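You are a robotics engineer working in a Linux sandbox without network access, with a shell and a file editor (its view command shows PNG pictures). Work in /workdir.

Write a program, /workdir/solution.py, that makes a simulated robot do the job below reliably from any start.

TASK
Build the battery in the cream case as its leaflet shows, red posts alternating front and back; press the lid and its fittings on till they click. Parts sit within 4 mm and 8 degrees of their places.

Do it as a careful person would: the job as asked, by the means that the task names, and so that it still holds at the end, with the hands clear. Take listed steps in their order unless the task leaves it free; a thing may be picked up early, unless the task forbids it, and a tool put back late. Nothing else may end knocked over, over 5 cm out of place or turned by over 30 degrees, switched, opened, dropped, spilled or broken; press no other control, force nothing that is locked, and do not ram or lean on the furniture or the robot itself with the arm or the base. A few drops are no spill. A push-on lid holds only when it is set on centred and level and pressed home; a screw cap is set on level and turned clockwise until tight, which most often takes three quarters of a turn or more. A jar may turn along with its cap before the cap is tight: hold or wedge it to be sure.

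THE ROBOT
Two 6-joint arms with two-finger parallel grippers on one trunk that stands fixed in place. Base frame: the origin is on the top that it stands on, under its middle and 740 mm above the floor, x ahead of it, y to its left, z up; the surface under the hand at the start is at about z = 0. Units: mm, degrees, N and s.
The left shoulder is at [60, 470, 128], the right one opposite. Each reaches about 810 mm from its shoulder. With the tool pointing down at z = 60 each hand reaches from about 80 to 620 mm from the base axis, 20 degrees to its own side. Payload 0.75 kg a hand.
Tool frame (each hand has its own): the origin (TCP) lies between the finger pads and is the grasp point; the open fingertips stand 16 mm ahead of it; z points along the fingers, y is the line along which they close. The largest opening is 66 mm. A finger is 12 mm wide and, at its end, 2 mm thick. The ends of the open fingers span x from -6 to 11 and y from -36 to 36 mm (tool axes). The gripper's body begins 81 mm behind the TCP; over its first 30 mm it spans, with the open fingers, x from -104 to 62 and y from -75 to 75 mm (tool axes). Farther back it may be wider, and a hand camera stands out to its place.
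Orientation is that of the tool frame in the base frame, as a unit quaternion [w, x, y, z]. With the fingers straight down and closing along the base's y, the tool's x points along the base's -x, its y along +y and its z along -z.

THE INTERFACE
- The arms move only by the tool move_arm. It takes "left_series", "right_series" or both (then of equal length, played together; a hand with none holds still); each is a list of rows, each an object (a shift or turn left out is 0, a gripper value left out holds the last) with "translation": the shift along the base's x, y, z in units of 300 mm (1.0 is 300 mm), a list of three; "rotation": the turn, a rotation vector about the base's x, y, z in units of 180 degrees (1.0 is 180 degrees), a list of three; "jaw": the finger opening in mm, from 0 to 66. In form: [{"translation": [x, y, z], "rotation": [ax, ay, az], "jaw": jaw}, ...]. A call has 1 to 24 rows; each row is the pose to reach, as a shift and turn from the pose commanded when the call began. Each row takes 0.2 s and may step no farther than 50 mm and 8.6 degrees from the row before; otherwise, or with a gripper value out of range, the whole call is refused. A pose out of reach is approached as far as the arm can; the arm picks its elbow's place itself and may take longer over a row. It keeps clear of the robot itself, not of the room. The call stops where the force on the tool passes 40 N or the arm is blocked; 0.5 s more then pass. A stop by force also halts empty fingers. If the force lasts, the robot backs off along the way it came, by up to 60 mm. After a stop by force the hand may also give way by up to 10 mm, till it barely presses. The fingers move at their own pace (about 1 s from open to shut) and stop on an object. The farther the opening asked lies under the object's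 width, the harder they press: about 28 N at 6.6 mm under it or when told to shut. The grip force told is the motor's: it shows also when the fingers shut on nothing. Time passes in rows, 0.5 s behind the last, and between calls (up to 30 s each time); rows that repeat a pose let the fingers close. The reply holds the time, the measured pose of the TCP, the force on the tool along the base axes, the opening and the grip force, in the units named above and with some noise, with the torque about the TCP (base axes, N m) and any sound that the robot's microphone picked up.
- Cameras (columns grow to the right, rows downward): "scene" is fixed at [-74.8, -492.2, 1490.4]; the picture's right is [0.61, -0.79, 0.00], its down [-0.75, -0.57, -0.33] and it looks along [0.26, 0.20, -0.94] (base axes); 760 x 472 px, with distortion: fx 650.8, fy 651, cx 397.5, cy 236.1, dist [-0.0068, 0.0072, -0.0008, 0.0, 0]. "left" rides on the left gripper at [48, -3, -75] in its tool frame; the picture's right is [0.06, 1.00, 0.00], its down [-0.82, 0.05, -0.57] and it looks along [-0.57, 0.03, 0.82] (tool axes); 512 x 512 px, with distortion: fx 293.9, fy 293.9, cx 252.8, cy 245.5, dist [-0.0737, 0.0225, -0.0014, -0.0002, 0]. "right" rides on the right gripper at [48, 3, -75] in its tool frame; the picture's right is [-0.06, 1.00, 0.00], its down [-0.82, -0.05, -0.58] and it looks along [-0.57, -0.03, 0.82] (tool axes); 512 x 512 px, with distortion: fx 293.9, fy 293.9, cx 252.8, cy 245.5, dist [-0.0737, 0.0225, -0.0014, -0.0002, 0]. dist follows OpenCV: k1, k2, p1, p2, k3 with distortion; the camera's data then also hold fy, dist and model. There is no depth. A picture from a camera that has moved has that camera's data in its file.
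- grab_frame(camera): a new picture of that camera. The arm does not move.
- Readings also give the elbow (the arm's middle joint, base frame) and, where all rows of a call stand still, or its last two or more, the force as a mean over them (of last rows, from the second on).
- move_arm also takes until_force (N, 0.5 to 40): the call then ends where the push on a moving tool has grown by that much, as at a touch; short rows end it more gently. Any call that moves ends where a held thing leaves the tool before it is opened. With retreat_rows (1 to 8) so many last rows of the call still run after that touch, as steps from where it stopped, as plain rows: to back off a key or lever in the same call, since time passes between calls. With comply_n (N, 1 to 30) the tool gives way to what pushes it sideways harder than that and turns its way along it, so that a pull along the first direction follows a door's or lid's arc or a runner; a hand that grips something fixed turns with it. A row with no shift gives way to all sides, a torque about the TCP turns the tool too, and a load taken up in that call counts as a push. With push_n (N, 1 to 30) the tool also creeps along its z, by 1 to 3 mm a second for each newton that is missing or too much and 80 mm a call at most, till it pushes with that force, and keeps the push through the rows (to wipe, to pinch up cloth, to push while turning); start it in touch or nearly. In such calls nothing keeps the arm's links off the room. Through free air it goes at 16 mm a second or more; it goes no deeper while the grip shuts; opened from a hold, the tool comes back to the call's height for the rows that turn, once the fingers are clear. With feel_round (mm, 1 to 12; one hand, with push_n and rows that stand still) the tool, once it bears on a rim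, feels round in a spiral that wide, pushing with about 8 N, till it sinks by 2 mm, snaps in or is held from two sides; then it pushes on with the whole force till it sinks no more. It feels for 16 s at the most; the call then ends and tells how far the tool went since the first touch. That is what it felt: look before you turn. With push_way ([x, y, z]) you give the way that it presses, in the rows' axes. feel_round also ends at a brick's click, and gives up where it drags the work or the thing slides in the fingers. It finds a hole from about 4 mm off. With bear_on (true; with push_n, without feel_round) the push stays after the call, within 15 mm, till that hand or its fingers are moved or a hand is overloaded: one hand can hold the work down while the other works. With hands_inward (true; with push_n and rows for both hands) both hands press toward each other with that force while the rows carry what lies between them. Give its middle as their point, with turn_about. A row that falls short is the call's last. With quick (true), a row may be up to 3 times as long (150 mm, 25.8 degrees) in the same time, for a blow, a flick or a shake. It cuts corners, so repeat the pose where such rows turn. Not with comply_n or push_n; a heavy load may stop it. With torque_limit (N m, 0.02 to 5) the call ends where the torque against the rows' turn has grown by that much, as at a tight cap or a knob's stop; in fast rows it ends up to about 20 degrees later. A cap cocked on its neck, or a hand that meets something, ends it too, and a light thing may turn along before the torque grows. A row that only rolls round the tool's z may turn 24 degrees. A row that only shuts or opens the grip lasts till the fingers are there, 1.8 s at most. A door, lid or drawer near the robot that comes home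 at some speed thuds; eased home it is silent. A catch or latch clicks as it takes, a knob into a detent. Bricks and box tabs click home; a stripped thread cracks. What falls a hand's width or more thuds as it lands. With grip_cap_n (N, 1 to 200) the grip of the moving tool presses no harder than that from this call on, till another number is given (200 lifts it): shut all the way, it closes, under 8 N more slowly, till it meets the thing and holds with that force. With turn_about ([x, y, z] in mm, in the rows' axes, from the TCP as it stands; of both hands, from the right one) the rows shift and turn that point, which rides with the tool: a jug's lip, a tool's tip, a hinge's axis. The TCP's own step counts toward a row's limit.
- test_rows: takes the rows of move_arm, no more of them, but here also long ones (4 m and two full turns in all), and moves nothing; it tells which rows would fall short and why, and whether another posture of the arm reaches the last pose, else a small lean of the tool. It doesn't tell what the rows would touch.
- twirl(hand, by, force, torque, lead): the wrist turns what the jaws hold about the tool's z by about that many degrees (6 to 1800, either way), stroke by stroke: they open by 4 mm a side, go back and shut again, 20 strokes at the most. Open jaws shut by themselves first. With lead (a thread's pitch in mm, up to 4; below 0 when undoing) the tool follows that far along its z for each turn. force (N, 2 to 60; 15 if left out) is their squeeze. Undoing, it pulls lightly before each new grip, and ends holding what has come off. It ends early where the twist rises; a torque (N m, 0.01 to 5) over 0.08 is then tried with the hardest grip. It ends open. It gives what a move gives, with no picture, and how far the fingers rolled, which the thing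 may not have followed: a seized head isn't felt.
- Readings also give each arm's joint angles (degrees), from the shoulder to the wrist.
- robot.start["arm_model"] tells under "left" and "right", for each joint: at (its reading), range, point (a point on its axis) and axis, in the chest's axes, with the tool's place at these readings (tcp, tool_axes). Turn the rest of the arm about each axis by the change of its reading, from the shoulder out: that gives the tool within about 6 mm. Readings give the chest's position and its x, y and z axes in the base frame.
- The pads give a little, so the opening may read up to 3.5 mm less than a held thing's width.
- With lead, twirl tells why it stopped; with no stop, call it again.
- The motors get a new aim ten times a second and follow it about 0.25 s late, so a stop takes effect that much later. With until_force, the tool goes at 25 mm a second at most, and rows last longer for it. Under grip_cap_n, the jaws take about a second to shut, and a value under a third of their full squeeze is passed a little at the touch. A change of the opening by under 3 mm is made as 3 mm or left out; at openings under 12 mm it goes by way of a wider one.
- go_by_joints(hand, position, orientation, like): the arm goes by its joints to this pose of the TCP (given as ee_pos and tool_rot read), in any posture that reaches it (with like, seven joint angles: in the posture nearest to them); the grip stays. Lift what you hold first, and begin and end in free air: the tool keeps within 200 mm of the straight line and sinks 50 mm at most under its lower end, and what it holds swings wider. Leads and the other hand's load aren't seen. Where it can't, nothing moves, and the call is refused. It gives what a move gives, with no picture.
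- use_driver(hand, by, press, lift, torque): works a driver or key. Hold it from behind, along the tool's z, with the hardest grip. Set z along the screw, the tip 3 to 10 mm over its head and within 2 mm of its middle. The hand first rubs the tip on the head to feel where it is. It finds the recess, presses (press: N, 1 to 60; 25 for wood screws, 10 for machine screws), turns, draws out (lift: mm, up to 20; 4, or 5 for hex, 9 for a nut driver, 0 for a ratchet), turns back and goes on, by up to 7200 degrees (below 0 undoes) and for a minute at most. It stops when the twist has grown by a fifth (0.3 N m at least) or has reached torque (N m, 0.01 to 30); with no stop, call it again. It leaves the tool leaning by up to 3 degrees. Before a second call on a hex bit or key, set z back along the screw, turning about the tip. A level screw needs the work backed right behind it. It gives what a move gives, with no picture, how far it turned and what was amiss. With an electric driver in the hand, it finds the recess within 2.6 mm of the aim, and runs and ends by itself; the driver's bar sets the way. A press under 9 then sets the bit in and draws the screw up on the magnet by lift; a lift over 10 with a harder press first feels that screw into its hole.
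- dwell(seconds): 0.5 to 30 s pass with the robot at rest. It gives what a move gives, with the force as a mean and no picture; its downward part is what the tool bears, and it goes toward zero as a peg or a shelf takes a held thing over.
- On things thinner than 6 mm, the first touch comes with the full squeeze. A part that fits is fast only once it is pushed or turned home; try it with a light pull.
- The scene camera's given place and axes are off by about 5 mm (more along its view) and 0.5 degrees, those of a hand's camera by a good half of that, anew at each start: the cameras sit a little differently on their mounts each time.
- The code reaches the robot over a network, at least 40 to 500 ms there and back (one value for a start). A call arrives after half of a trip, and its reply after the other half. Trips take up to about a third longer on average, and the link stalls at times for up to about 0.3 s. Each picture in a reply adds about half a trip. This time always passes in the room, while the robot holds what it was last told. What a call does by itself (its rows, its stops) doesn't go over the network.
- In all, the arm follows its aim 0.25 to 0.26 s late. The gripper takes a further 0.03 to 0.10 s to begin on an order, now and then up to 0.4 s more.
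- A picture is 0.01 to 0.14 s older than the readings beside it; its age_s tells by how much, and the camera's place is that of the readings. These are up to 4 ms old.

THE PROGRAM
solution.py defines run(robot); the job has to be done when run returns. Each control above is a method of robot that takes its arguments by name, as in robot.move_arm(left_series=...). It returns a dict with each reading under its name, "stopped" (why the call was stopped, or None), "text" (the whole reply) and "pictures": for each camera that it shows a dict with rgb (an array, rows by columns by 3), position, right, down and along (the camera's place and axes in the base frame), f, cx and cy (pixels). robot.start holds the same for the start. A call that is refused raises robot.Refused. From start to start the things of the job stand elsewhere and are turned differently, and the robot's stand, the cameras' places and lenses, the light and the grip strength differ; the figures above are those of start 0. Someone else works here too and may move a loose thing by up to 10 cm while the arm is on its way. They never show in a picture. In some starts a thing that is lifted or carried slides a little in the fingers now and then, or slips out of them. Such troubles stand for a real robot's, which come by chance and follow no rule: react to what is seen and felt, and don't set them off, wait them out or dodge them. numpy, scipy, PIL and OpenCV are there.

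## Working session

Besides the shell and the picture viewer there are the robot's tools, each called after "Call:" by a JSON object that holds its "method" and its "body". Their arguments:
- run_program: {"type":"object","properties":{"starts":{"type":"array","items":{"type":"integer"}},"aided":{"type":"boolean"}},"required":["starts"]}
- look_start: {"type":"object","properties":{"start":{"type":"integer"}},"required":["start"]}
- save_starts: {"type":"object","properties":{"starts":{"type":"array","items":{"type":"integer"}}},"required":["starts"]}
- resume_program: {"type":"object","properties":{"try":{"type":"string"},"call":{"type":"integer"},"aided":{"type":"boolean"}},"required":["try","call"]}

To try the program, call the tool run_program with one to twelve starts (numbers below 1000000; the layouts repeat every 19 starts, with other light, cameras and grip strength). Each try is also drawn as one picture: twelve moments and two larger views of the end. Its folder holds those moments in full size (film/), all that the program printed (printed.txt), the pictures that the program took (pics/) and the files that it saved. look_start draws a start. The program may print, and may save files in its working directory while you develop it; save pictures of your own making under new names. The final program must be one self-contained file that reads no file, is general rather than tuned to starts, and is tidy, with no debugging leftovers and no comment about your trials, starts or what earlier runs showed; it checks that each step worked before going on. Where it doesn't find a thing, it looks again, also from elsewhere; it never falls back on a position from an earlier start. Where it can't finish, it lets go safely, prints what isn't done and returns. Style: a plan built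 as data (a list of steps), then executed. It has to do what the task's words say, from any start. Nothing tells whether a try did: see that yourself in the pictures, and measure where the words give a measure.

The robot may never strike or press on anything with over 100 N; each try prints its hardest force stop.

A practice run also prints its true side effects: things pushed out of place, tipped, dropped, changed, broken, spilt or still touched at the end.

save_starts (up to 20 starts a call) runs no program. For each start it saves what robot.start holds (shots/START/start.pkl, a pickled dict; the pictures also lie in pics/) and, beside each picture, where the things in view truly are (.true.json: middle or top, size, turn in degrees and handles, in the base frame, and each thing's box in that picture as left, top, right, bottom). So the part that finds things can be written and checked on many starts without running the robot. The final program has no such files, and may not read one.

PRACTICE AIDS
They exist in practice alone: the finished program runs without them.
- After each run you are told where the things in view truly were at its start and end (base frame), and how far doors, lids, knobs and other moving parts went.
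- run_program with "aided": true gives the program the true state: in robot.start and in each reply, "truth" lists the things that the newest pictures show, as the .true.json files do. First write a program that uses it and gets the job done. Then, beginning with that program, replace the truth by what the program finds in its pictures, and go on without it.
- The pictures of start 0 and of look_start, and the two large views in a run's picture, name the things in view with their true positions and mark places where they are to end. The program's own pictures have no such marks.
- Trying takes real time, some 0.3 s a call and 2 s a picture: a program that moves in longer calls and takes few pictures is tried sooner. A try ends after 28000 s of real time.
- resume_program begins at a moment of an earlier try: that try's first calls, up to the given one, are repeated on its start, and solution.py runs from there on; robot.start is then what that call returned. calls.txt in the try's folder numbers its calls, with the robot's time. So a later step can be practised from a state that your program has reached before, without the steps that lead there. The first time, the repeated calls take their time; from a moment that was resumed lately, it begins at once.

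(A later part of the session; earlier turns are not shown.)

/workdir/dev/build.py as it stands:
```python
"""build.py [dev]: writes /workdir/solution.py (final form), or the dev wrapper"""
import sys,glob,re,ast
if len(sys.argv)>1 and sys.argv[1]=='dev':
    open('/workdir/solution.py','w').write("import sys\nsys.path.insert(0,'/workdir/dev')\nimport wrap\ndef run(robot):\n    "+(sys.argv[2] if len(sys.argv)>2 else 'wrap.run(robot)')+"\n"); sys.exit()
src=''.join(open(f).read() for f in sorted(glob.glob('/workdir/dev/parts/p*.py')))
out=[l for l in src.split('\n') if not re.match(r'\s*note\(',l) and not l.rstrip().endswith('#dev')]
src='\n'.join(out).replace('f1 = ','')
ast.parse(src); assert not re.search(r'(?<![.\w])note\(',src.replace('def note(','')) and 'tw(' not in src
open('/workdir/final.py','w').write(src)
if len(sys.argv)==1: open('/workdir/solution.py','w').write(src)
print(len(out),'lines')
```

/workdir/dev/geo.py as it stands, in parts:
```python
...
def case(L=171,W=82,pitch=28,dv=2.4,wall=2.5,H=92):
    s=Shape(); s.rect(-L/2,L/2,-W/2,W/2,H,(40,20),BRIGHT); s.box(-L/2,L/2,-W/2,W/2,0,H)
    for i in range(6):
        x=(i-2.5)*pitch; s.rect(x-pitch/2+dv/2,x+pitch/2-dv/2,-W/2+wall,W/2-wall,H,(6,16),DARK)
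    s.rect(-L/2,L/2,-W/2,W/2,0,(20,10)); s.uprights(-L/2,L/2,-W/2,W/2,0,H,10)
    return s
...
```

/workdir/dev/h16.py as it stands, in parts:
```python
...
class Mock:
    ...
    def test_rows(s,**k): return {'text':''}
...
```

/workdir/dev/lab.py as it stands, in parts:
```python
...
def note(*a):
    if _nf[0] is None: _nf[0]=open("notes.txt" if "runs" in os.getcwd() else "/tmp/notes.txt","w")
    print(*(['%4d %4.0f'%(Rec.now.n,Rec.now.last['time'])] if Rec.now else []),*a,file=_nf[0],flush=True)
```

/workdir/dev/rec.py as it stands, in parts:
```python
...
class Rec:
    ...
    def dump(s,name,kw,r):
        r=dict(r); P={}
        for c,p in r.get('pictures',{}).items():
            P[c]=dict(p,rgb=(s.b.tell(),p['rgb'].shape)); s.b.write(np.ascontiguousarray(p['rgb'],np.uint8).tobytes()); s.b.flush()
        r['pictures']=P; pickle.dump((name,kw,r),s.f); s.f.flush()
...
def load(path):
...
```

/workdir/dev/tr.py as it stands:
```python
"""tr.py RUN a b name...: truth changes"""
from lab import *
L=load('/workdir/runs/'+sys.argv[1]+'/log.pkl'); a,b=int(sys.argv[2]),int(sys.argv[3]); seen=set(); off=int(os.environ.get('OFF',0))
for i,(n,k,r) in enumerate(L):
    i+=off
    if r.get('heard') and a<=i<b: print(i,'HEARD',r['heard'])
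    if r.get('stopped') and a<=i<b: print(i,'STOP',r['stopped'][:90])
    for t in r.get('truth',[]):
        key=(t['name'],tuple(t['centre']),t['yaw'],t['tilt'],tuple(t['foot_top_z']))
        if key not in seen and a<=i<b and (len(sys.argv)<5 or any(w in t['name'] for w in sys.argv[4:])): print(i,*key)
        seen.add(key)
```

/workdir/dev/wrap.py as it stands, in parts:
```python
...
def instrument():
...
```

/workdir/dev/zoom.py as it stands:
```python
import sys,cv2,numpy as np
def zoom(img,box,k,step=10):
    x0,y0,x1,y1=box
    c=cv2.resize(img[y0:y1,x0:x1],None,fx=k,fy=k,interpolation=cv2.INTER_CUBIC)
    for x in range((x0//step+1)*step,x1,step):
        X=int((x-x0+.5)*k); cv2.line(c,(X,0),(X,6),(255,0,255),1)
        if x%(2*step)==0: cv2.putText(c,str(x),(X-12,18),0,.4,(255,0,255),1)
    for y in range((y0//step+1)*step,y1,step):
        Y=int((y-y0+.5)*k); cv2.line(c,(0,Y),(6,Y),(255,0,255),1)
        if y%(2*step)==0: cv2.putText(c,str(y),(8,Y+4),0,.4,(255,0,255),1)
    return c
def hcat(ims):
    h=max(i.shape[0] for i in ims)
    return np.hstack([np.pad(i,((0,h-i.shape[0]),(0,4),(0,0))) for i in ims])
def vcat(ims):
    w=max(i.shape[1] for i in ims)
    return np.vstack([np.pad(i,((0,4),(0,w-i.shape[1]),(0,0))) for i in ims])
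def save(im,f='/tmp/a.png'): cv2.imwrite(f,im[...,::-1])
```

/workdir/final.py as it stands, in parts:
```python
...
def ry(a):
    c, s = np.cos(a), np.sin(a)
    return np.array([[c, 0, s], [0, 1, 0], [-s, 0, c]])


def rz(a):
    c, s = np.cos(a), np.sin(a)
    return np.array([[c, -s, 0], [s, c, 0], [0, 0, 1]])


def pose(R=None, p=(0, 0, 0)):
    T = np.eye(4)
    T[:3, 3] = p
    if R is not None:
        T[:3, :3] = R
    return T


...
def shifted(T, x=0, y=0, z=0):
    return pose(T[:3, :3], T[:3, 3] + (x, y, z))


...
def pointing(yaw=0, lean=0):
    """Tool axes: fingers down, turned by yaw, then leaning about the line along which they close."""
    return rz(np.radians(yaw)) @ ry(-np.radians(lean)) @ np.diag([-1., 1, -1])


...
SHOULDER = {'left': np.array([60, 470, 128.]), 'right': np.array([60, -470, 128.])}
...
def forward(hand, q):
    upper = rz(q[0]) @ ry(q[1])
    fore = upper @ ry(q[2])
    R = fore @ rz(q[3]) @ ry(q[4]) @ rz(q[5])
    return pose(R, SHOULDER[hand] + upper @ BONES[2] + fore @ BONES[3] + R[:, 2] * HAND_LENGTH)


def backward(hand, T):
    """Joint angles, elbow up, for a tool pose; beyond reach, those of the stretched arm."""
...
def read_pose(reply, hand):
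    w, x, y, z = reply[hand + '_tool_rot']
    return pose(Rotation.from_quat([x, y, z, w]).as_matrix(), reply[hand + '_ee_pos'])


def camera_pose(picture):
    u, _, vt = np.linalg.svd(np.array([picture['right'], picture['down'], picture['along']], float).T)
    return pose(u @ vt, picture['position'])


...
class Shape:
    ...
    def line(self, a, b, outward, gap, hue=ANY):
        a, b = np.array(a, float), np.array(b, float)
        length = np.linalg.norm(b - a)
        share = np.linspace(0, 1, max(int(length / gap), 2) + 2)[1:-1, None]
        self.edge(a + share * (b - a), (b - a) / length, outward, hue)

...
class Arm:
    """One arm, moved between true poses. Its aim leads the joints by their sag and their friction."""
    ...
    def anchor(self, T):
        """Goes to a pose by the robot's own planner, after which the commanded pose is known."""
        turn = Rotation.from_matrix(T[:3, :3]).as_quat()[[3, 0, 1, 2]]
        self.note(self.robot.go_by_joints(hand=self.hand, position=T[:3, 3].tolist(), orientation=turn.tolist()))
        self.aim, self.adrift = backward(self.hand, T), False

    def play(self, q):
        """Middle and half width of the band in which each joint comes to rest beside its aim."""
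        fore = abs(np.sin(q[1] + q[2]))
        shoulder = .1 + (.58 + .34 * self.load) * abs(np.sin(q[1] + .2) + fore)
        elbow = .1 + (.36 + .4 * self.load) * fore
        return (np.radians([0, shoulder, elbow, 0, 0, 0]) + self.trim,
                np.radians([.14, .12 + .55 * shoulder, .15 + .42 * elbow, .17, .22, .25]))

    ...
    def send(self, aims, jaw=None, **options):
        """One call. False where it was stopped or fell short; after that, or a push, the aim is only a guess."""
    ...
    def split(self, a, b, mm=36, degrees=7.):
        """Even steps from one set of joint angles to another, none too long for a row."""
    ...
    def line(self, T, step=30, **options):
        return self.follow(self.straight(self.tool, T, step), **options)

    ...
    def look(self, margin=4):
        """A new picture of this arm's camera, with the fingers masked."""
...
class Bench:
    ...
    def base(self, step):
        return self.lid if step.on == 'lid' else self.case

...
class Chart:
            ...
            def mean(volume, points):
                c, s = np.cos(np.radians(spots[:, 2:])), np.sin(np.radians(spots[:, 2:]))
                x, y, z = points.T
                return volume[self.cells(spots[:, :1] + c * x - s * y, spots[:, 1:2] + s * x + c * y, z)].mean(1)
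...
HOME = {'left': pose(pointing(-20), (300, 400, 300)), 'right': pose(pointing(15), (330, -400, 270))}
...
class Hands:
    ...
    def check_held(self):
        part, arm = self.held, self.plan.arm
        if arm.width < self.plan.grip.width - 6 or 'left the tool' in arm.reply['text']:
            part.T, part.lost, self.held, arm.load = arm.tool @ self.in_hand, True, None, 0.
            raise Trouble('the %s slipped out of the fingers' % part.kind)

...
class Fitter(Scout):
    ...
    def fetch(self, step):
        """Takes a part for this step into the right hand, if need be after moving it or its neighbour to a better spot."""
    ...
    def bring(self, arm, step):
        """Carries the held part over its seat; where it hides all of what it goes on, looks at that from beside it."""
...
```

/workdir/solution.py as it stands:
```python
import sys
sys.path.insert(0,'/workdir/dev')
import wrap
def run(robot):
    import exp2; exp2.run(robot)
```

```bash
cd /workdir/dev; ls ../runs/020_start12; cat > j2.py <<'EOF'
import pickle,numpy as np,sys,itertools
np.set_printoptions(precision=2,suppress=True,linewidth=170)
O=pickle.load(open('/workdir/runs/%s/exp.pkl'%sys.argv[1],'rb'))
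for key,g in itertools.groupby(O,key=lambda o:o[:3]):
    g=list(g)[1:]; b,aim,q1,q2=(np.degrees([o[i] for o in g]) for i in (3,4,5,6))
    print(key,'q3 lag %.2f sd %.2f'%((q2-aim)[:,2].mean(),(q2-aim)[:,2].std()),'| q1 lag %.2f sd %.2f'%((q2-aim)[:,0].mean(),(q2-aim)[:,0].std()),'| others moved sd',(q2-b)[:,[1,3,4,5]].std(0),'creep',abs(q2-q1).max(0)[[0,2]])
    print('      ',(q2-aim)[:,2],(q2-aim)[:,0])
EOF
python3 j2.py 020_start12
```

```text
calls.txt
exp.pkl
film
film.png
log.pkl
notes.txt
pics
printed.txt
rgb.bin
solution.py
views.pkl
(0, 'P0', 'A') q3 lag 0.21 sd 0.25 | q1 lag 0.01 sd 0.10 | others moved sd [0.04 0.06 0.13 0.06] creep [0.11 0.24]
       [ 0.11 -0.08  0.2  -0.01  0.09  0.23  0.37  0.05  0.09  0.63  0.03  0.78] [ 0.08 -0.17 -0.07 -0.16  0.1   0.08 -0.03 -0.02  0.07  0.11 -0.    0.16]
(0, 'P1', 'B') q3 lag 0.20 sd 0.18 | q1 lag -0.18 sd 0.10 | others moved sd [0.03 0.04 0.11 0.09] creep [0.09 0.26]
       [ 0.13  0.34  0.31  0.11  0.13  0.17  0.72  0.16 -0.04  0.09  0.07  0.23] [-0.27 -0.16 -0.3  -0.01 -0.22 -0.15 -0.1  -0.33 -0.11 -0.23 -0.24 -0.04]
(0, 'P2', 'C') q3 lag 0.36 sd 0.26 | q1 lag -0.23 sd 0.07 | others moved sd [0.05 0.06 0.14 0.08] creep [0.12 0.24]
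       [ 0.36 -0.01 -0.03  0.33  0.43  0.89  0.51  0.02  0.3   0.43  0.5   0.65] [-0.17 -0.15 -0.32 -0.19 -0.22 -0.09 -0.18 -0.25 -0.3  -0.34 -0.19 -0.32]
(0, 'P3', 'D') q3 lag 0.37 sd 0.22 | q1 lag -0.08 sd 0.08 | others moved sd [0.04 0.06 0.14 0.06] creep [0.14 0.31]
       [ 0.22  0.68  0.34  0.75  0.34  0.29  0.26  0.29  0.16  0.54 -0.07  0.58] [-0.15 -0.06 -0.15  0.03 -0.07 -0.07 -0.22 -0.06  0.05 -0.05 -0.19 -0.02]
(0, 'P4', 'E') q3 lag 0.56 sd 0.25 | q1 lag 0.02 sd 0.07 | others moved sd [0.03 0.07 0.14 0.09] creep [0.12 0.29]
       [ 0.58  0.74  0.55  0.6   0.17  0.66  0.93  0.43 -0.02  0.68  0.55  0.79] [ 0.03 -0.01 -0.11  0.05  0.07  0.1   0.11 -0.    0.02  0.02  0.09 -0.09]
(0, 'P5', 'F') q3 lag 0.44 sd 0.21 | q1 lag -0.23 sd 0.10 | others moved sd [0.02 0.06 0.13 0.07] creep [0.11 0.36]
       [ 0.64  0.62  0.41  0.56  0.82  0.43  0.22  0.53  0.41 -0.04  0.28  0.36] [ 0.02 -0.26 -0.25 -0.12 -0.27 -0.18 -0.25 -0.41 -0.25 -0.23 -0.18 -0.35]
(1, 'P0', 'A') q3 lag 0.17 sd 0.10 | q1 lag 0.05 sd 0.07 | others moved sd [0.02 0.04 0.1  0.11] creep [0.12 0.19]
       [ 0.23  0.32  0.05  0.13  0.27  0.3  -0.06  0.15  0.11  0.15  0.17  0.17] [ 0.09 -0.1   0.01  0.14  0.04  0.1  -0.    0.09  0.01  0.04  0.1   0.14]
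(1, 'P1', 'B') q3 lag 0.24 sd 0.12 | q1 lag -0.13 sd 0.11 | others moved sd [0.03 0.04 0.09 0.12] creep [0.12 0.18]
       [0.33 0.23 0.09 0.52 0.11 0.1  0.1  0.32 0.32 0.22 0.28 0.27] [-0.1   0.1  -0.15 -0.21 -0.17 -0.14 -0.17 -0.03 -0.25 -0.21 -0.25  0.05]
(1, 'P2', 'C') q3 lag 0.20 sd 0.19 | q1 lag 0.04 sd 0.19 | others moved sd [0.02 0.1  0.06 0.17] creep [0.14 0.23]
       [ 0.03  0.41  0.32  0.3   0.22  0.05 -0.1   0.21  0.03  0.57 -0.01  0.38] [-0.    0.19  0.08 -0.15 -0.07  0.2  -0.38  0.23  0.04  0.22  0.22 -0.16]
(1, 'P3', 'D') q3 lag 0.26 sd 0.15 | q1 lag 0.05 sd 0.12 | others moved sd [0.04 0.06 0.1  0.11] creep [0.17 0.26]
       [ 0.01  0.36  0.38  0.21  0.31  0.08  0.24 -0.01  0.38  0.29  0.43  0.38] [ 0.    0.21  0.3   0.02  0.13 -0.08 -0.03  0.14 -0.07  0.02  0.05 -0.1 ]
(1, 'P4', 'E') q3 lag 0.40 sd 0.15 | q1 lag 0.16 sd 0.06 | others moved sd [0.04 0.04 0.14 0.1 ] creep [0.16 0.21]
       [0.36 0.61 0.46 0.39 0.48 0.19 0.5  0.63 0.48 0.29 0.21 0.22] [0.16 0.11 0.22 0.1  0.1  0.14 0.16 0.1  0.3  0.22 0.15 0.2 ]
(1, 'P5', 'F') q3 lag 0.28 sd 0.26 | q1 lag -0.12 sd 0.10 | others moved sd [0.02 0.06 0.14 0.12] creep [0.12 0.22]
       [ 0.09  0.04  0.15  0.4   0.29  0.02  0.3   0.71  0.75 -0.13  0.41  0.29] [-0.04 -0.19  0.07 -0.1  -0.16 -0.24 -0.22 -0.14  0.03 -0.13 -0.05 -0.27]
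```

```bash
cd /workdir/dev; python3 - <<'EOF'
import pickle,numpy as np,sys,itertools
np.set_printoptions(precision=2,suppress=True,linewidth=170)
O=pickle.load(open('/workdir/runs/020_start12/exp.pkl','rb'))
for key,g in itertools.groupby(O,key=lambda o:o[:3]):
    g=list(g)[1:]; b,aim,q1,q2=(np.degrees([o[i] for o in g]) for i in (3,4,5,6))
    if key[0]==0 or key[1]=='P0': print(key,'creep3',(q2-q1)[:,2],'sd all',(q2-q1).std(0))
from lab import *
L=load('/workdir/runs/020_start12/log.pkl')
for n,k,r in L[60:72]:
    print(n,r.get('time'),r.get('right_joint angles'),r.get('right_ee_pos'),[(p['position'],p.get('age_s')) for p in r.get('pictures',{}).values()], list(r.keys()) if 0 else '')
print(L[61][2]['text'][:900]); print(L[60][2]['text'][:900])
EOF
```

```text
(0, 'P0', 'A') creep3 [0.14 0.02 0.12 0.06 0.01 0.19 0.03 0.08 0.21 0.24 0.11 0.14] sd all [0.03 0.06 0.07 0.04 0.05 0.05]
(0, 'P1', 'B') creep3 [ 0.09  0.14  0.21 -0.08  0.09  0.06  0.26 -0.01 -0.1   0.12  0.21  0.06] sd all [0.04 0.06 0.11 0.02 0.11 0.06]
(0, 'P2', 'C') creep3 [ 0.16  0.12  0.08 -0.05  0.06  0.08  0.24  0.13 -0.04 -0.04  0.    0.05] sd all [0.02 0.05 0.08 0.04 0.1  0.04]
(0, 'P3', 'D') creep3 [ 0.09  0.13  0.15 -0.03  0.31 -0.02  0.08  0.18  0.1   0.26  0.04  0.01] sd all [0.04 0.06 0.1  0.05 0.08 0.06]
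(0, 'P4', 'E') creep3 [0.18 0.01 0.17 0.13 0.14 0.25 0.29 0.26 0.04 0.08 0.12 0.16] sd all [0.03 0.05 0.08 0.04 0.07 0.06]
(0, 'P5', 'F') creep3 [0.36 0.21 0.21 0.23 0.22 0.07 0.25 0.24 0.17 0.07 0.21 0.27] sd all [0.04 0.04 0.08 0.06 0.09 0.05]
(1, 'P0', 'A') creep3 [ 0.19  0.03  0.   -0.06  0.08  0.1   0.07 -0.04  0.02  0.04  0.05  0.11] sd all [0.03 0.05 0.06 0.04 0.05 0.08]
grab_frame None None None [(array([262.6, -64.4, 314.3]), 0.05)] 
move_arm 336.7 [61.1, 12.2, 0.0, 71.2, -2.3, 99.9, 147.1] [263.7, -116.4, 244.0] [] 
grab_frame None None None [(array([263.2, -63. , 314.5]), 0.037)] 
move_arm 338.4 [61.5, 12.2, 0.0, 71.0, -2.2, 99.5, 147.2] [262.9, -113.2, 244.7] [] 
grab_frame None None None [(array([261.5, -60.7, 316.1]), 0.035)] 
move_arm 340.0 [61.5, 12.2, 0.0, 70.5, -2.1, 99.2, 147.2] [263.7, -110.9, 247.2] [] 
grab_frame None None None [(array([261.9, -59.3, 318.9]), 0.033)] 
move_arm 341.7 [61.3, 12.2, 0.0, 70.8, -2.0, 98.5, 147.1] [265.3, -110.1, 245.6] [] 
grab_frame None None None [(array([263.4, -59.3, 317.9]), 0.021)] 
move_arm 343.4 [61.5, 12.2, 0.0, 70.8, -1.9, 98.0, 147.2] [264.0, -107.4, 245.9] [] 
grab_frame None None None [(array([261.9, -56.8, 318.3]), 0.019)] 
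move_arm 345.1 [61.5, 12.2, 0.0, 71.4, -1.8, 97.3, 147.2] [264.3, -107.0, 242.5] [] 
time: 336.7
left_ee_pos: [291.0, 403.5, 301.2]
left_tool_rot: [0.013, 0.154, 0.988, -0.002]
left_wrist_force: [5.1, -2.3, 3.2]
left_moment: [0.0, -0.26, 0.0]
left_width: 66.0
left_gripper_force: 0.1
left_joint angles: [16.0, -21.8, 0.0, 97.9, 0.1, 102.5, -1.8]
left_elbow: [6.1, 485.0, 429.1]
right_ee_pos: [263.7, -116.4, 244.0]
right_tool_rot: [0.027, 0.683, 0.729, -0.023]
right_wrist_force: [4.7, 7.8, -2.2]
right_moment: [0.14, -0.05, -0.03]
right_width: 51.4
right_gripper_force: 32.9
right_joint angles: [61.1, 12.2, 0.0, 71.2, -2.3, 99.9, 147.1]
right_elbow: [119.0, -362.7, 409.1]
right joints allow a turn about the tool's z of: [20.0, -320.0]
chest position: [0.0, 0.0, 128.2]
chest axes: [[1.0, 0.0, 0.0], [0.0, 1.0, 0.0], [0.0, 0.0, 1.0]]
taken
```

```bash
cd /workdir/dev; cat > exp2.py <<'EOF'
import wrap,lab,pickle,numpy as np,traceback,time
from lab import *
def run(robot):
    rb=Rec(robot); S=wrap.instrument(); n,F=pickle.load(open('/workdir/runs/019_start12/ck02.pkl','rb')); rb.n=n; S['F']=F
    F.bench.left.robot=F.bench.right.robot=rb; arm=F.bench.right; step=PLAN[2]; out=[]; rng=np.random.default_rng(0)
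    try:
        F.fetch(step); seat=F.bring(arm,step)
        T0=shifted(F.bench.case.T@seat@inv(F.in_hand),z=step.depth+45)
        P={'a':(0,),'b':(1.,-.8,.6,-.45,.3,-.2,0),'c':(.8,.8,0),'d':(1.2,1.2,.8,.4,0),'e':(.9,.9,-.65,-.65,.45,.45,-.25,-.25,0),'f':(.6,-.6,.5,-.5,.4,-.4,.3,-.3,.2,-.2,0)}
        for where,T in enumerate((T0,shifted(T0,x=-10,y=-110))):
            arm.line(shifted(T,z=20)); arm.line(T); arm.look(2); q0=arm.q.copy(); sag,band=arm.play(q0); base=q0-sag
            arm.send([base]*2); print(np.degrees(sag),np.degrees(band))
            for a,p in P.items():
                for i in range(11):
                    before=arm.q.copy(); aim=base.copy()
                    aim[[0,4]]+=np.radians(rng.uniform(-.5,.5,2))
                    arm.send([aim-np.radians([u,0,0,0,u,0]) for u in p]); F.check_held()
                    q1=arm.q.copy(); arm.look(2); q2=arm.q.copy(); arm.note(rb.dwell(seconds=1.0)); 
                    out.append((where,a,a,before,aim,q1,q2,arm.q.copy()))
    except Exception: print(traceback.format_exc()[-600:])
    pickle.dump(out,open('exp.pkl','wb'))
EOF
cat > j2.py <<'EOF'
import pickle,numpy as np,sys,itertools
np.set_printoptions(precision=2,suppress=True,linewidth=170)
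O=pickle.load(open('/workdir/runs/%s/exp.pkl'%sys.argv[1],'rb'))
for key,g in itertools.groupby(O,key=lambda o:o[:3]):
    g=list(g)[1:]; b,aim,q1,q2,q3=(np.degrees([o[i] for o in g]) for i in (3,4,5,6,7))
    print(key[:2],'lag',(q3-aim).mean(0),'sd',(q3-aim).std(0),'creep1',np.sqrt(((q2-q1)**2).mean(0))[[0,2,4]],'creep2',np.sqrt(((q3-q2)**2).mean(0))[[0,2,4]])
    if key[1] in 'ab': print('      j5 aim',aim[:,4]-aim[0,4],'q',q3[:,4]-aim[0,4])
EOF
```

```text
(no output)
```

Call:
{"method": "resume_program", "body": {"try": "019_start12", "call": 225, "aided": true}}

```text
start 12: the program ran to its end; ended at 786 s after 450 calls; force stops 0; side effects: nb pack1 is still touched; picture: runs/021_start12/film.png
truly, at the start (base frame, mm): empty battery case middle [263.0, -86.0, 46.0], turned -87.0 degrees; plate pack middle [130.0, 113.0, 52.0], turned -44.0 degrees; plate pack middle [265.0, 122.0, 60.0], turned -90.0 degrees; plate pack middle [146.0, 230.0, 52.0], turned -101.0 degrees; plate pack middle [482.0, 209.0, 52.0], turned -17.0 degrees; plate pack middle [472.0, 97.0, 52.0], turned 159.0 degrees; plate pack middle [139.0, -34.0, 52.0], turned -8.0 degrees; cell link middle [111.0, -217.0, 5.0], turned -113.0 degrees; cell link middle [243.0, -244.0, 5.0], turned -122.0 degrees; cell link middle [388.0, -340.0, 5.0], turned -61.0 degrees; cell link middle [349.0, -220.0, 5.0], turned -174.0 degrees; cell link middle [251.0, -382.0, 5.0], turned -113.0 degrees; terminal pillar middle [162.0, -241.0, 20.0], turned -125.0 degrees; terminal pillar middle [469.0, -376.0, 20.0], turned 151.0 degrees; blue battery lid middle [444.0, -205.0, 20.0], turned 83.0 degrees; yellow vent strip middle [117.0, -329.0, 10.0], turned 11.0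 degrees
truly, at the end (base frame, mm): empty battery case middle [263.0, -86.0, 46.0], turned -87.0 degrees; plate pack middle [262.0, -71.0, 57.0], turned -87.0 degrees; plate pack middle [257.0, -235.0, 188.0], turned -86.0 degrees; plate pack middle [146.0, 230.0, 52.0], turned -101.0 degrees; plate pack middle [482.0, 209.0, 52.0], turned -17.0 degrees; plate pack middle [472.0, 97.0, 52.0], turned 159.0 degrees; plate pack middle [258.0, -15.0, 57.0], turned -87.0 degrees; cell link middle [111.0, -217.0, 5.0], turned -113.0 degrees; cell link middle [243.0, -244.0, 5.0], turned -122.0 degrees; cell link middle [388.0, -340.0, 5.0], turned -61.0 degrees; cell link middle [349.0, -220.0, 5.0], turned -174.0 degrees; cell link middle [251.0, -382.0, 5.0], turned -113.0 degrees; terminal pillar middle [162.0, -241.0, 20.0], turned -125.0 degrees; terminal pillar middle [469.0, -376.0, 20.0], turned 151.0 degrees; blue battery lid middle [444.0, -205.0, 20.0], turned 83.0 degrees; yellow vent strip middle [117.0, -329.0, 10.0], turned 11.0 degrees
[0.11 1.61 0.42 0.01 0.07 0.1 ] [0.14 0.89 0.51 0.17 0.22 0.25]
[-0.18  1.08  0.79  0.15 -0.4   0.06] [0.14 0.73 0.51 0.17 0.22 0.25]
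```

```bash
cd /workdir/dev; python3 j2.py 021_start12
```

```text
(0, 'a') lag [0.06 1.65 0.48 0.05 0.   0.1 ] sd [0.2  0.05 0.08 0.08 0.21 0.06] creep1 [0.07 0.1  0.09] creep2 [0.07 0.1  0.11]
      j5 aim [ 0.    0.9   0.71  0.92 -0.01  0.02  0.16  0.52  0.41  0.11] q [-0.03  0.63  0.64  0.71  0.43  0.26  0.26  0.3   0.32  0.22]
(0, 'b') lag [ 0.06  1.66  0.61  0.04 -0.11  0.09] sd [0.07 0.04 0.07 0.09 0.1  0.09] creep1 [0.06 0.1  0.11] creep2 [0.06 0.1  0.11]
      j5 aim [ 0.    0.6   0.27  0.01  0.34 -0.07  0.51 -0.03 -0.06 -0.05] q [-0.1   0.51  0.18 -0.03  0.06 -0.31  0.47  0.03 -0.1  -0.27]
(0, 'c') lag [-0.08  1.62  0.69  0.07 -0.38  0.09] sd [0.08 0.03 0.05 0.08 0.15 0.05] creep1 [0.06 0.08 0.08] creep2 [0.06 0.08 0.08]
(0, 'd') lag [-0.12  1.66  0.64  0.08 -0.38  0.13] sd [0.06 0.03 0.04 0.05 0.16 0.08] creep1 [0.05 0.11 0.13] creep2 [0.06 0.11 0.14]
(0, 'e') lag [ 0.14  1.64  0.7   0.03 -0.11  0.09] sd [0.07 0.04 0.12 0.07 0.17 0.06] creep1 [0.06 0.11 0.17] creep2 [0.06 0.1  0.12]
(0, 'f') lag [ 0.06  1.64  0.72  0.04 -0.14  0.08] sd [0.04 0.04 0.12 0.07 0.11 0.09] creep1 [0.08 0.12 0.15] creep2 [0.08 0.13 0.16]
(1, 'a') lag [-0.01  1.15  0.8   0.08 -0.18 -0.07] sd [0.2  0.01 0.02 0.06 0.16 0.14] creep1 [0.08 0.05 0.1 ] creep2 [0.08 0.05 0.07]
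      j5 aim [ 0.    0.21 -0.04  0.18 -0.27  0.5   0.41  0.42 -0.05  0.24] q [-0.21 -0.09 -0.1  -0.1  -0.1   0.11  0.14  0.14 -0.02 -0.02]
(1, 'b') lag [ 0.02  1.16  0.75  0.09 -0.13  0.02] sd [0.06 0.03 0.08 0.08 0.1  0.1 ] creep1 [0.11 0.07 0.11] creep2 [0.11 0.07 0.11]
      j5 aim [ 0.   -0.07  0.3   0.85  0.18  0.74  0.38  0.87  0.06  0.69] q [-0.15 -0.25  0.2   0.52  0.12  0.51  0.41  0.74  0.04  0.58]
(1, 'c') lag [-0.18  1.14  0.7   0.07 -0.36  0.03] sd [0.16 0.03 0.03 0.1  0.2  0.14] creep1 [0.09 0.04 0.05] creep2 [0.11 0.05 0.08]
(1, 'd') lag [-0.    1.16  0.68  0.03 -0.44  0.15] sd [0.09 0.03 0.03 0.04 0.12 0.14] creep1 [0.1  0.07 0.09] creep2 [0.11 0.07 0.09]
(1, 'e') lag [ 0.11  1.12  0.72  0.06 -0.21  0.03] sd [0.21 0.04 0.05 0.05 0.14 0.13] creep1 [0.09 0.07 0.08] creep2 [0.09 0.07 0.07]
(1, 'f') lag [ 0.06  1.12  0.72  0.06 -0.2   0.03] sd [0.06 0.02 0.03 0.07 0.1  0.1 ] creep1 [0.08 0.05 0.08] creep2 [0.08 0.05 0.08]
```

```bash
cd /workdir/dev; python3 - <<'EOF'
from lab import *
np.set_printoptions(precision=5)
L=load('/workdir/runs/021_start12/log.pkl'); L0=load('/workdir/runs/019_start12/log.pkl')
n,F=pickle.load(open('/workdir/runs/019_start12/ck02.pkl','rb')); m=F.bench.right.model
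p=L[61][2]['pictures'] or L[60][2]['pictures'] or L[62][2]['pictures']; print({k:v for k,v in p['right'].items() if k!='rgb'})
np.set_printoptions(precision=2)
D=[]
for i in range(40,len(L)-2):
    if L[i][0]=='grab_frame' and L[i-1][0]=='move_arm' and L[i+1][0]=='dwell':
        a,b=L[i-1][2],L[i+1][2]; J=lambda r:np.delete(r['right_joint angles'],2)
        qa,qb=(np.degrees(backward('right',read_pose(r,'right'))) for r in (a,b)); qp=np.degrees(backward('right',camera_pose(L[i][2]['pictures']['right'])@inv(m.mount)))
        D.append((qa-qb,qp-qb,J(b)-qb,J(b)-qp,J(a)-J(b)))
        if len(D)<7: print(J(a),qa,qp,qb)
D=np.array(D)
for k,nm in enumerate(['move-dwell','pic-dwell','J-dwell','J-pic','Ja-Jb']): print(nm,D[:,k].mean(0),D[:,k].std(0))
EOF
```

```text
{'position': array([262.1, -67.3, 316.1]), 'right': array([ 0.9999, -0.0069, -0.0147]), 'down': array([ 0.0051, -0.7239,  0.6899]), 'along': array([-0.0154, -0.6899, -0.7238]), 'f': 293.9, 'cx': 252.8, 'cy': 245.5, 'fy': 293.9, 'dist': array([-0.0737,  0.0225, -0.0014, -0.0002,  0.    ]), 'model': 'radial', 'age_s': 0.048}
[ 61.2  13.6  68.3  -3.4 105.8 147.7] [ 61.24  13.67  68.3   -3.52 105.8  147.75] [ 61.14  13.59  68.36  -3.37 105.7  147.76] [ 61.17  13.73  68.21  -3.38 105.9  147.71]
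[ 60.7  13.6  68.3  -3.4 105.4 147.7] [ 60.7   13.63  68.32  -3.41 105.41 147.73] [ 60.64  13.55  68.38  -3.35 105.33 147.76] [ 60.71  13.54  68.43  -3.43 105.27 147.83]
[ 61.4  13.7  68.3  -3.4 105.7 147.8] [ 61.35  13.65  68.28  -3.41 105.69 147.89] [ 61.32  13.61  68.29  -3.35 105.71 147.88] [ 61.33  13.69  68.22  -3.36 105.93 147.87]
[ 61.4  13.6  68.3  -3.4 105.9 147.6] [ 61.3   13.65  68.37  -3.34 105.93 147.68] [ 61.33  13.57  68.37  -3.35 105.91 147.69] [ 61.31  13.63  68.39  -3.34 105.94 147.69]
[ 61.4  13.6  68.3  -3.4 106.  147.8] [ 61.33  13.64  68.37  -3.44 105.98 147.85] [ 61.32  13.57  68.35  -3.37 105.95 147.84] [ 61.39  13.66  68.35  -3.55 106.01 147.88]
[ 61.4  13.6  68.3  -3.4 105.6 147.8] [ 61.38  13.74  68.18  -3.53 105.74 147.89] [ 61.28  13.55  68.38  -3.37 105.58 147.83] [ 61.38  13.72  68.21  -3.53 105.73 147.89]
move-dwell [-0.    0.    0.    0.   -0.    0.01] [0.03 0.02 0.03 0.04 0.05 0.04]
pic-dwell [-0.07 -0.08  0.05  0.08 -0.09 -0.01] [0.04 0.04 0.07 0.05 0.07 0.06]
J-dwell [-0.01 -0.05  0.03  0.03 -0.05 -0.06] [0.04 0.04 0.06 0.05 0.06 0.06]
J-pic [ 0.07  0.03 -0.02 -0.05  0.04 -0.05] [0.04 0.02 0.05 0.03 0.04 0.04]
Ja-Jb [ 0.  0.  0.  0. -0.  0.] [0.02 0.   0.   0.02 0.04 0.03]
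```

```bash
cd /workdir/dev; for s in 0 1 3 4 7 12; do echo "== $s"; awk '/STEP 13/{f=1} /STEP 14/{f=0} f' ../runs/019_start$s/notes.txt | grep -v "confirm\|direct\|anchor\|base\|STEP" | awk '/ see /{l=$0; n++; next} {if(l){print n" sees, last:"l; l=""; n=0}; print}' | sed 's/  */ /g' | cut -c1-120; done
```

```text
== 0
4 sees, last: 682 1019 see 0.78 [ 0.07 0.19 3.62 -0.94 -0.06 0.29]
 683 1021 sunk 7.3 [-1.1, -1.3, 1.1]
 685 1022 lowered 0.79 [ 0.18 -0.56 0.92 -0.12 0.03 -0.02] [0.1, 0.6, 14.9] None
 686 1024 press 12 [-0.7, -0.1, 15.4] [-0.11 -0.23 0.06 -0.04 -0.06 -0.08] False
 687 1026 press 19 [2.4, 3.9, 19.7] [-0. 0. 0.1 -0. -0. 0. ] False
 688 1027 press 25 [-1.0, -0.3, 23.3] [-0.27 -0.3 0.8 0.32 -0.13 -0. ] True
 693 1033 inspect 0.85 310 [ 0.01 -0.06 0.08 -0.11 -0.02 0. ]
== 1
7 sees, last: 837 1238 see 0.75 [0.27 0.23 2.08 0.01 0.75 0.05]
 838 1239 sunk 6.0 [-3.0, -4.2, -1.5]
 840 1240 lowered 0.77 [-0.61 0.89 2.74 -1.62 0.05 -0.09] [2.7, 2.9, 13.3] None
 841 1242 press 12 [1.5, 2.0, 12.6] [ 0.2 -0.25 0.06 -0. -0.25 -0.11] False
 842 1244 press 19 [1.6, 1.1, 18.7] [ 0.18 -0.29 0.37 -0.07 0.08 0.17] False
 843 1245 press 25 [0.4, 1.7, 25.6] [ 0.11 2.86 4.33 -0.45 0.56 -0.28] True
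 848 1251 inspect 0.80 287 [-0.1 -0.03 -0.25 -0.06 0.01 -0. ]
== 3
 756 1064 TROUBLE lid the lid is not where it was
 771 1083 find lid 0.54 0.83 1434 [ 444.72 -143.38 0.01 -0.14 0.09 -91.24]
4 sees, last: 799 1117 see 0.78 [ 0.11 -0.07 6.08 -0.05 -0.16 0.28]
 800 1118 sunk 7.2 [-1.1, -2.5, -1.1]
 802 1120 lowered 0.78 [-1.19 -0.25 4.07 0.23 -0.11 0.36] [4.6, 8.5, 6.0] None
 803 1122 press 12 [-2.6, -4.7, 10.6] [ 0.02 -0.46 0. -0.06 0.01 -0.05] False
 804 1123 press 19 [0.0, -1.5, 22.3] [ 0. 0. 0.1 -0. -0. -0. ] False
 805 1124 press 25 [-1.3, -1.8, 24.6] [0. 0. 0. 0. 0. 0.] False
 806 1125 press 30 [-2.0, -4.2, 29.1] [-0. 0.09 0.08 0.09 0.08 0. ] False
 807 1127 press 33 [-2.3, -6.4, 32.6] [0. 0. 0. 0. 0. 0.] False
 808 1128 press 35 [-1.3, -1.6, 0.3] [ 0.09 -0.2 0.1 -0. 0. -0. ] False
 814 1135 inspect 0.85 288 [ 1.04 -0.05 2.56 -0.13 0.07 0.09]
 823 1148 press 12 [1.4, 3.6, 14.9] [ 0.4 -0.02 0.59 0.08 -0.08 -0.01] False
 824 1149 press 19 [-0.1, -1.7, 17.8] [-0.01 -0.01 0.09 0.09 0.08 0. ] False
 825 1150 press 25 [-1.5, -1.7, 23.4] [ 0.1 0.09 -0. -0. -0. -0. ] False
 826 1152 press 30 [1.9, 4.3, 38.2] [ 0. -0.09 0.12 -0.09 -0.08 -0. ] False
 827 1153 press 33 [2.7, 4.4, 38.3] [0. 0. 0. 0. 0. 0.] False
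 828 1154 press 35 [2.5, 4.9, 38.1] [0. 0. 0. 0. 0. 0.] False
 839 1170 press 12 [3.3, 5.0, 13.6] [ 0.1 0.2 2.68 0.02 0.32 -0.01] False
 840 1172 press 19 [-0.5, -0.4, 17.7] [ 0.3 0.08 0.1 -0. 0. -0. ] False
 841 1173 press 25 [0.5, 1.4, 27.2] [ 0.1 -0.01 0.1 -0. 0. -0. ] False
 842 1174 press 30 [0.4, 1.1, 27.9] [ 0.31 0.28 -0. 0. -0. -0. ] False
 843 1175 press 33 [-2.5, -4.4, 0.4] [-0.18 0.02 -0.87 -0.25 -0.07 0.01] False
 848 1181 inspect 0.86 287 [ 0.03 -0.04 0.06 -0.07 -0.02 -0.02]
== 4
4 sees, last:1010 1173 see 0.82 [-0.01 -0.51 5.01 0.25 -0.16 0.17]
1011 1174 sunk 5.8 [1.4, 1.7, 2.7]
1013 1175 lowered 0.82 [ 0.33 -0.1 1.29 -0.11 -0.39 -0.18] [4.9, 8.7, 2.6] None
1014 1176 press 12 [-0.5, -0.6, 11.2] [ 0.37 0.11 0.92 0.07 0.15 -0. ] False
1015 1177 press 19 [-1.3, -1.0, 20.5] [ 0.03 -0.09 0.03 -0.16 0. 0. ] False
1016 1178 press 25 [-1.9, -1.2, 22.1] [ 0.1 0.3 1.11 -0.09 0.08 -0.01] True
1021 1183 inspect 0.82 278 [ 0.15 -0.1 -0.21 -0.21 -0.11 -0. ]
== 7
2 sees, last: 736 946 see 0.78 [-0.65 -0.05 3.15 -0.28 0.11 0.01]
 737 947 sunk 7.5 [-2.5, -2.5, -1.2]
 739 948 lowered 0.80 [-0.52 -0.15 1.61 0.03 0.07 0.12] [4.3, 5.2, 3.5] None
 740 950 press 12 [3.1, 3.2, 13.6] [ 0.46 0.16 0.42 0.07 -0.09 0.3 ] False
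 741 951 press 19 [1.1, 1.1, 16.9] [-0.17 0.01 0.15 -0.1 -0.08 -0.08] False
 742 952 press 25 [1.3, 0.8, 23.7] [ 0.28 -0.5 0.95 0.01 0.16 -0. ] True
 747 957 inspect 0.84 289 [-0.09 -0.02 -0.04 -0.04 0.11 -0. ]
== 12
3 sees, last: 791 881 see 0.81 [-0.35 0.24 5.15 -0.42 -0.12 -0.29]
 792 882 sunk 5.1 [-0.9, -1.8, 0.3]
 794 883 lowered 0.79 [-0.32 0.49 1.3 -0.08 0.27 -0.08] [4.2, 7.3, 2.7] None
 795 885 press 12 [0.0, -0.4, 10.9] [ 0.02 -0.33 0.58 -0.17 -0.12 -0.01] False
 796 886 press 19 [2.9, 5.9, 23.3] [-0.01 -0.2 1.1 0.17 -0.16 0. ] True
 801 890 inspect 0.85 289 [-0.07 -0.02 0.1 -0.05 0.12 -0.01]
```

```bash
cd /workdir/dev; python3 tr.py 019_start3 880 1010 strip | cut -c1-100 | grep -B3 -A3 "pop"; python3 - <<'EOF'
import glob,re
for f in sorted(glob.glob('/workdir/runs/019_start*/notes.txt')):
    step=None; out=[]
    for l in open(f):
        w=l.replace('[',' ').replace(']',' ').replace(',',' ').split()
        if len(w)>3 and w[2]=='STEP': step=int(w[3]); out.append('\n   %d:'%step) if step>13 else 0
        if step and step>13 and len(w)>3:
            if w[2]=='lowered': out.append('L(%s,%s,%s)'%tuple(w[4:7]))
            if w[2]=='press': out.append('%s%s'%(w[6].split('.')[0],'!' if w[-1]=='True' else ''))
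            if w[2]=='inspect': out.append('I%s'%w[7])
    print(f[14:26],' '.join(out))
EOF
```

```text
926 yellow vent strip (286.0, -52.0, 131.0) -93.0 0 (121.0, 142.0)
927 HEARD snap
927 yellow vent strip (286.0, -52.0, 131.0) -93.0 0 (121.0, 141.0)
928 HEARD pop
928 yellow vent strip (286.0, -52.0, 132.0) -93.0 0 (122.0, 142.0)
994 yellow vent strip (287.0, -52.0, 132.0) -93.0 0 (122.0, 142.0)
995 HEARD snap
019_start0/n 
   14: L(-0.19,-0.07,3.14) 16 16! I-0.01 
   15: L(-0.21,-0.68,-0.55) 13 23! I-1.48 
   16: L(-0.14,0.92,5.22) L(-0.35,0.65,5.08) L(-0.65,0.27,-0.37) 15 16! I-0.14 
   17: L(0.84,-0.25,-0.55) 12 20! I-0.35 
   18: L(0.42,0.22,-2.3) 12 19! I0.13
019_start1/n 
   14: L(0.07,-0.11,5.73) 9 21! I0.19 
   15: L(-1.87,-0.18,-0.23) 13 19! I-1.14 
   16: L(-0.52,0.46,-0.01) 13 20! I-1.12 
   17: L(0.2,-0.38,0.9) 13 16! I0.19 
   18: L(-0.45,-0.3,-0.58) 16 17 26! I0.33
019_start12/ 
   14: L(-0.18,0.08,5.11) 14 15! I0.35 
   15: L(-2.34,-0.24,0.06) 10 20! I-1.5 
   16: L(-0.19,0.91,3.83) L(-0.43,0.56,-0.23) 14! I-1.32 
   17: L(-0.42,-0.83,-0.19) 17 18 26! I0.23 
   18: L(-0.22,-1.39,0.41) 16 18 25! I0.45
019_start14/ 
019_start3/n 
   14: L(-0.1,-0.2,5.42) 15 14! I0.29 
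   15: L(0.56,-0.04,-0.08) 9 24! I-0.6 
   16: L(0.57,-0.11,-0.2) 12 24! I-1.56 
   17: L(0.13,-0.82,-0.12) 13 16! I0.24 
   18: L(-0.29,0.34,-0.42) 17 17 22! I0.35
019_start4/n 
   14: L(-0.17,0.15,4.9) 10 19 30 30 31 34 I0.11 7 22! I0.13 
   15: L(0.33,-0.96,0.45) 12! I-1.41 
   16: L(-0.17,0.16,0.41) 8 22! I-1.36 
   17: L(1.51,-1.53,1.31) 15 18 23! I-0.2 
   18: L(-2.08,-0.97,0.42) 9 21! I-0.23
019_start6/n 
019_start7/n 
   14: L(0.12,-0.19,4.72) 12 15! I0.04 
   15: L(-0.48,0.19,0.25) 14! I-1.12 
   16: L(0.25,-0.16,-0.24) 14! I-1.12 
   17: L(-0.9,0.15,0.21) 8 17! I0.38 
   18: L(1.39,-1.4,-0.68) 13 21 23! I0.44
```

```bash
cd /workdir/dev; python3 - <<'EOF'
from lab import *
import collections
L=load('/workdir/runs/019_start6/log.pkl'); k=0
for i,(n,kw,r) in enumerate(L):
    if n=='test_rows' and 'would fall short' in r['text']:
        last=[x[2] for x in L[:i] if 'right_joint angles' in x[2]][-1]; T=read_pose(last,'right'); w=kw['right_series'][-1]
        G=pose(Rotation.from_rotvec(np.array(w['rotation'])*np.pi).as_matrix()@T[:3,:3],T[:3,3]+300*np.array(w['translation']))
        print(i,len(kw['right_series']),G[:3,3],np.degrees(backward('right',G)),r['text'][:330] if k<2 else r['text'][:90]); k+=1
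for s in (0,1,3,4,7,12):
    L=load('/workdir/runs/019_start%d/log.pkl'%s); print(s,collections.Counter(str(r['heard']) for n,k,r in L if r.get('heard')))
EOF
grep -n "direct\|relay" ../runs/019_start6/notes.txt | tail -8 | cut -c1-120
```

```text
594 9 [ 207.2  -528.49   18.25] [ -6.5  -21.18 157.13 -16.73  46.12 -74.34] right hand would fall short: row 6, 7, 8, 9 (row 6: the arm would meet the robot's body; short by 15.0 mm and 0.0 degrees; no clear posture reaches the last pose from here; it does with the tool turned by [-17.0, 24.0, -5.0] degrees about the base axes)
596 9 [ 207.91 -526.74   18.21] [  5.57 -18.07 157.39 -27.78  49.52 -54.51] right hand would fall short: row 6, 7, 8, 9 (row 6: the arm would meet the robot's body; short by 14.0 mm and 0.0 degrees; no clear posture reaches the last pose from here; it does with the tool turned by [3.0, 14.0, -6.0] degrees about the base axes)
598 9 [ 207.84 -530.62   17.91] [ -6.15 -20.76 157.09 -18.01  46.   -73.16] right hand would fall short: row 6, 7, 8, 9 (row 6: the arm would meet the robot's body; s
600 9 [ 207.71 -527.43   16.7 ] [  5.43 -17.55 157.46 -28.08  49.17 -54.28] right hand would fall short: row 6, 7, 8, 9 (row 6: the arm would meet the robot's body; s
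602 9 [ 208.07 -530.43   18.04] [ -6.31 -21.02 157.2  -17.82  45.77 -73.38] right hand would fall short: row 6, 7, 8, 9 (row 6: the arm would meet the robot's body; s
604 9 [ 207.79 -526.37   16.94] [  5.79 -17.81 157.57 -28.02  49.15 -53.95] right hand would fall short: row 6, 7, 8, 9 (row 6: the arm would meet the robot's body; s
606 9 [ 208.17 -530.43   18.21] [ -6.26 -20.72 156.95 -17.76  46.12 -73.45] right hand would fall short: row 6, 7, 8, 9 (row 6: the arm would meet the robot's body; s
0 Counter({'snap': 6, 'thud': 1})
1 Counter({'snap': 6})
3 Counter({'snap': 6, 'pop': 1})
4 Counter({'snap': 6})
7 Counter({'snap': 6})
12 Counter({'snap': 6})
270: 560  710   direct [163.41  10.22   0.02   0.05   0.04  80.77] 0.3 180
290: 592  745   relay link [ 204.6  -528.54    0.53    0.11    0.18  168.99] right 46 170 [ 360. -296.    0.    0.    0.
292: 594  753   relay link [ 204.6  -528.54    0.53    0.11    0.18  168.99] right 46 160 [ 392. -360.    0.    0.    0.
294: 596  758   relay link [ 204.6  -528.54    0.53    0.11    0.18  168.99] right 46 170 [ 376. -328.    0.    0.    0.
296: 598  764   relay link [ 204.6  -528.54    0.53    0.11    0.18  168.99] right 46 160 [ 392. -360.    0.    0.    0.
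298: 600  770   relay link [ 204.6  -528.54    0.53    0.11    0.18  168.99] right 46 170 [ 376. -328.    0.    0.    0.
300: 602  776   relay link [ 204.6  -528.54    0.53    0.11    0.18  168.99] right 46 160 [ 392. -360.    0.    0.    0.
302: 604  782   relay link [ 204.6  -528.54    0.53    0.11    0.18  168.99] right 46 170 [ 376. -328.    0.    0.    0.
```

```bash
cd /workdir/dev; cat > exp3.py <<'EOF'
import lab,pickle,time,itertools,numpy as np,traceback
from lab import *
def run(robot):
    arm=Arm(robot,'right'); arm.anchor(HOME['right']); out=[]; t0=time.time(); rng=np.random.default_rng(1)
    for i in range(170):
        if time.time()-t0>700: break
        if i%5<4:
            az=rng.uniform(-35,115); centre=SHOULDER['right']*(1,1,0); r0,r1=290,70
        else:
            az=rng.uniform(-110,0); centre=np.zeros(3); r0,r1=250,20
        z=rng.choice([18,18,40,110,190]); turn=rng.uniform(-160,160); lean=rng.choice([0,0,10,20,30,-15])
        at=lambda r: centre+rz(np.radians(az))@(r,0,z)
        d=at((r0+r1)/2)-SHOULDER['right']; a1=np.degrees(np.arctan2(d[1],d[0]))
        R=rz(np.radians(az))@ry(np.radians(lean))@rz(np.radians(a1-az))@pointing(turn)
        A,B=pose(R,at(r0)),pose(R,at(r1)); qa=backward('right',A); O=forward('right',arm.aim)
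        Ts=[forward('right',arm.aim+(qa-arm.aim)*s) for s in np.linspace(0,1,9)[1:]]+[B]
        rows=[{'translation':((T[:3,3]-O[:3,3])/300).tolist(),'rotation':(Rotation.from_matrix(T[:3,:3]@O[:3,:3].T).as_rotvec()/np.pi).tolist()} for T in Ts]
        try: out.append((i%5<4,az,z,turn,lean,A,B,robot.test_rows(right_series=rows)['text']))
        except robot.Refused as e: out.append((i%5<4,az,z,turn,lean,A,B,'REFUSED '+str(e)))
        pickle.dump(out,open('exp.pkl','wb'))
    print(len(out),time.time()-t0)
EOF
python3 build.py dev "import exp3; exp3.run(robot)"
```

```text
(no output)
```

Call:
{"method": "run_program", "body": {"starts": [6], "aided": true}}

```text
start 6: the program ran to its end; ended at 38 s after 171 calls; force stops 0; side effects: none; picture: runs/022_start6/film.png
truly, at the start (base frame, mm): empty battery case middle [262.0, -135.0, 46.0], turned -92.0 degrees; plate pack middle [459.0, 145.0, 52.0], turned 10.0 degrees; plate pack middle [167.0, 89.0, 52.0], turned -35.0 degrees; plate pack middle [140.0, -181.0, 52.0], turned -164.0 degrees; plate pack middle [161.0, 242.0, 52.0], turned 59.0 degrees; plate pack middle [480.0, 51.0, 52.0], turned -162.0 degrees; plate pack middle [241.0, 13.0, 52.0], turned 97.0 degrees; cell link middle [385.0, -261.0, 5.0], turned 160.0 degrees; cell link middle [352.0, -324.0, 5.0], turned 16.0 degrees; cell link middle [58.0, -191.0, 5.0], turned -30.0 degrees; cell link middle [170.0, 7.0, 5.0], turned -100.0 degrees; cell link middle [206.0, -532.0, 5.0], turned -11.0 degrees; terminal pillar middle [228.0, -285.0, 20.0], turned 47.0 degrees; terminal pillar middle [185.0, -471.0, 20.0], turned -9.0 degrees; blue battery lid middle [460.0, -120.0, 20.0], turned -93.0 degrees;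 yellow vent strip middle [142.0, -60.0, 10.0], turned -21.0 degrees
truly, at the end (base frame, mm): empty battery case middle [262.0, -135.0, 46.0], turned -92.0 degrees; plate pack middle [459.0, 145.0, 52.0], turned 10.0 degrees; plate pack middle [167.0, 89.0, 52.0], turned -35.0 degrees; plate pack middle [140.0, -181.0, 52.0], turned -164.0 degrees; plate pack middle [161.0, 242.0, 52.0], turned 59.0 degrees; plate pack middle [480.0, 51.0, 52.0], turned -162.0 degrees; plate pack middle [241.0, 13.0, 52.0], turned 97.0 degrees; cell link middle [385.0, -261.0, 5.0], turned 160.0 degrees; cell link middle [352.0, -324.0, 5.0], turned 16.0 degrees; cell link middle [58.0, -191.0, 5.0], turned -30.0 degrees; cell link middle [170.0, 7.0, 5.0], turned -100.0 degrees; cell link middle [206.0, -532.0, 5.0], turned -11.0 degrees; terminal pillar middle [228.0, -285.0, 20.0], turned 47.0 degrees; terminal pillar middle [185.0, -471.0, 20.0], turned -9.0 degrees; blue battery lid middle [460.0, -120.0, 20.0], turned -93.0 degrees; yellow vent strip middle [142.0, -60.0, 10.0], turned -21.0 degrees
170 37.45667123794556
```

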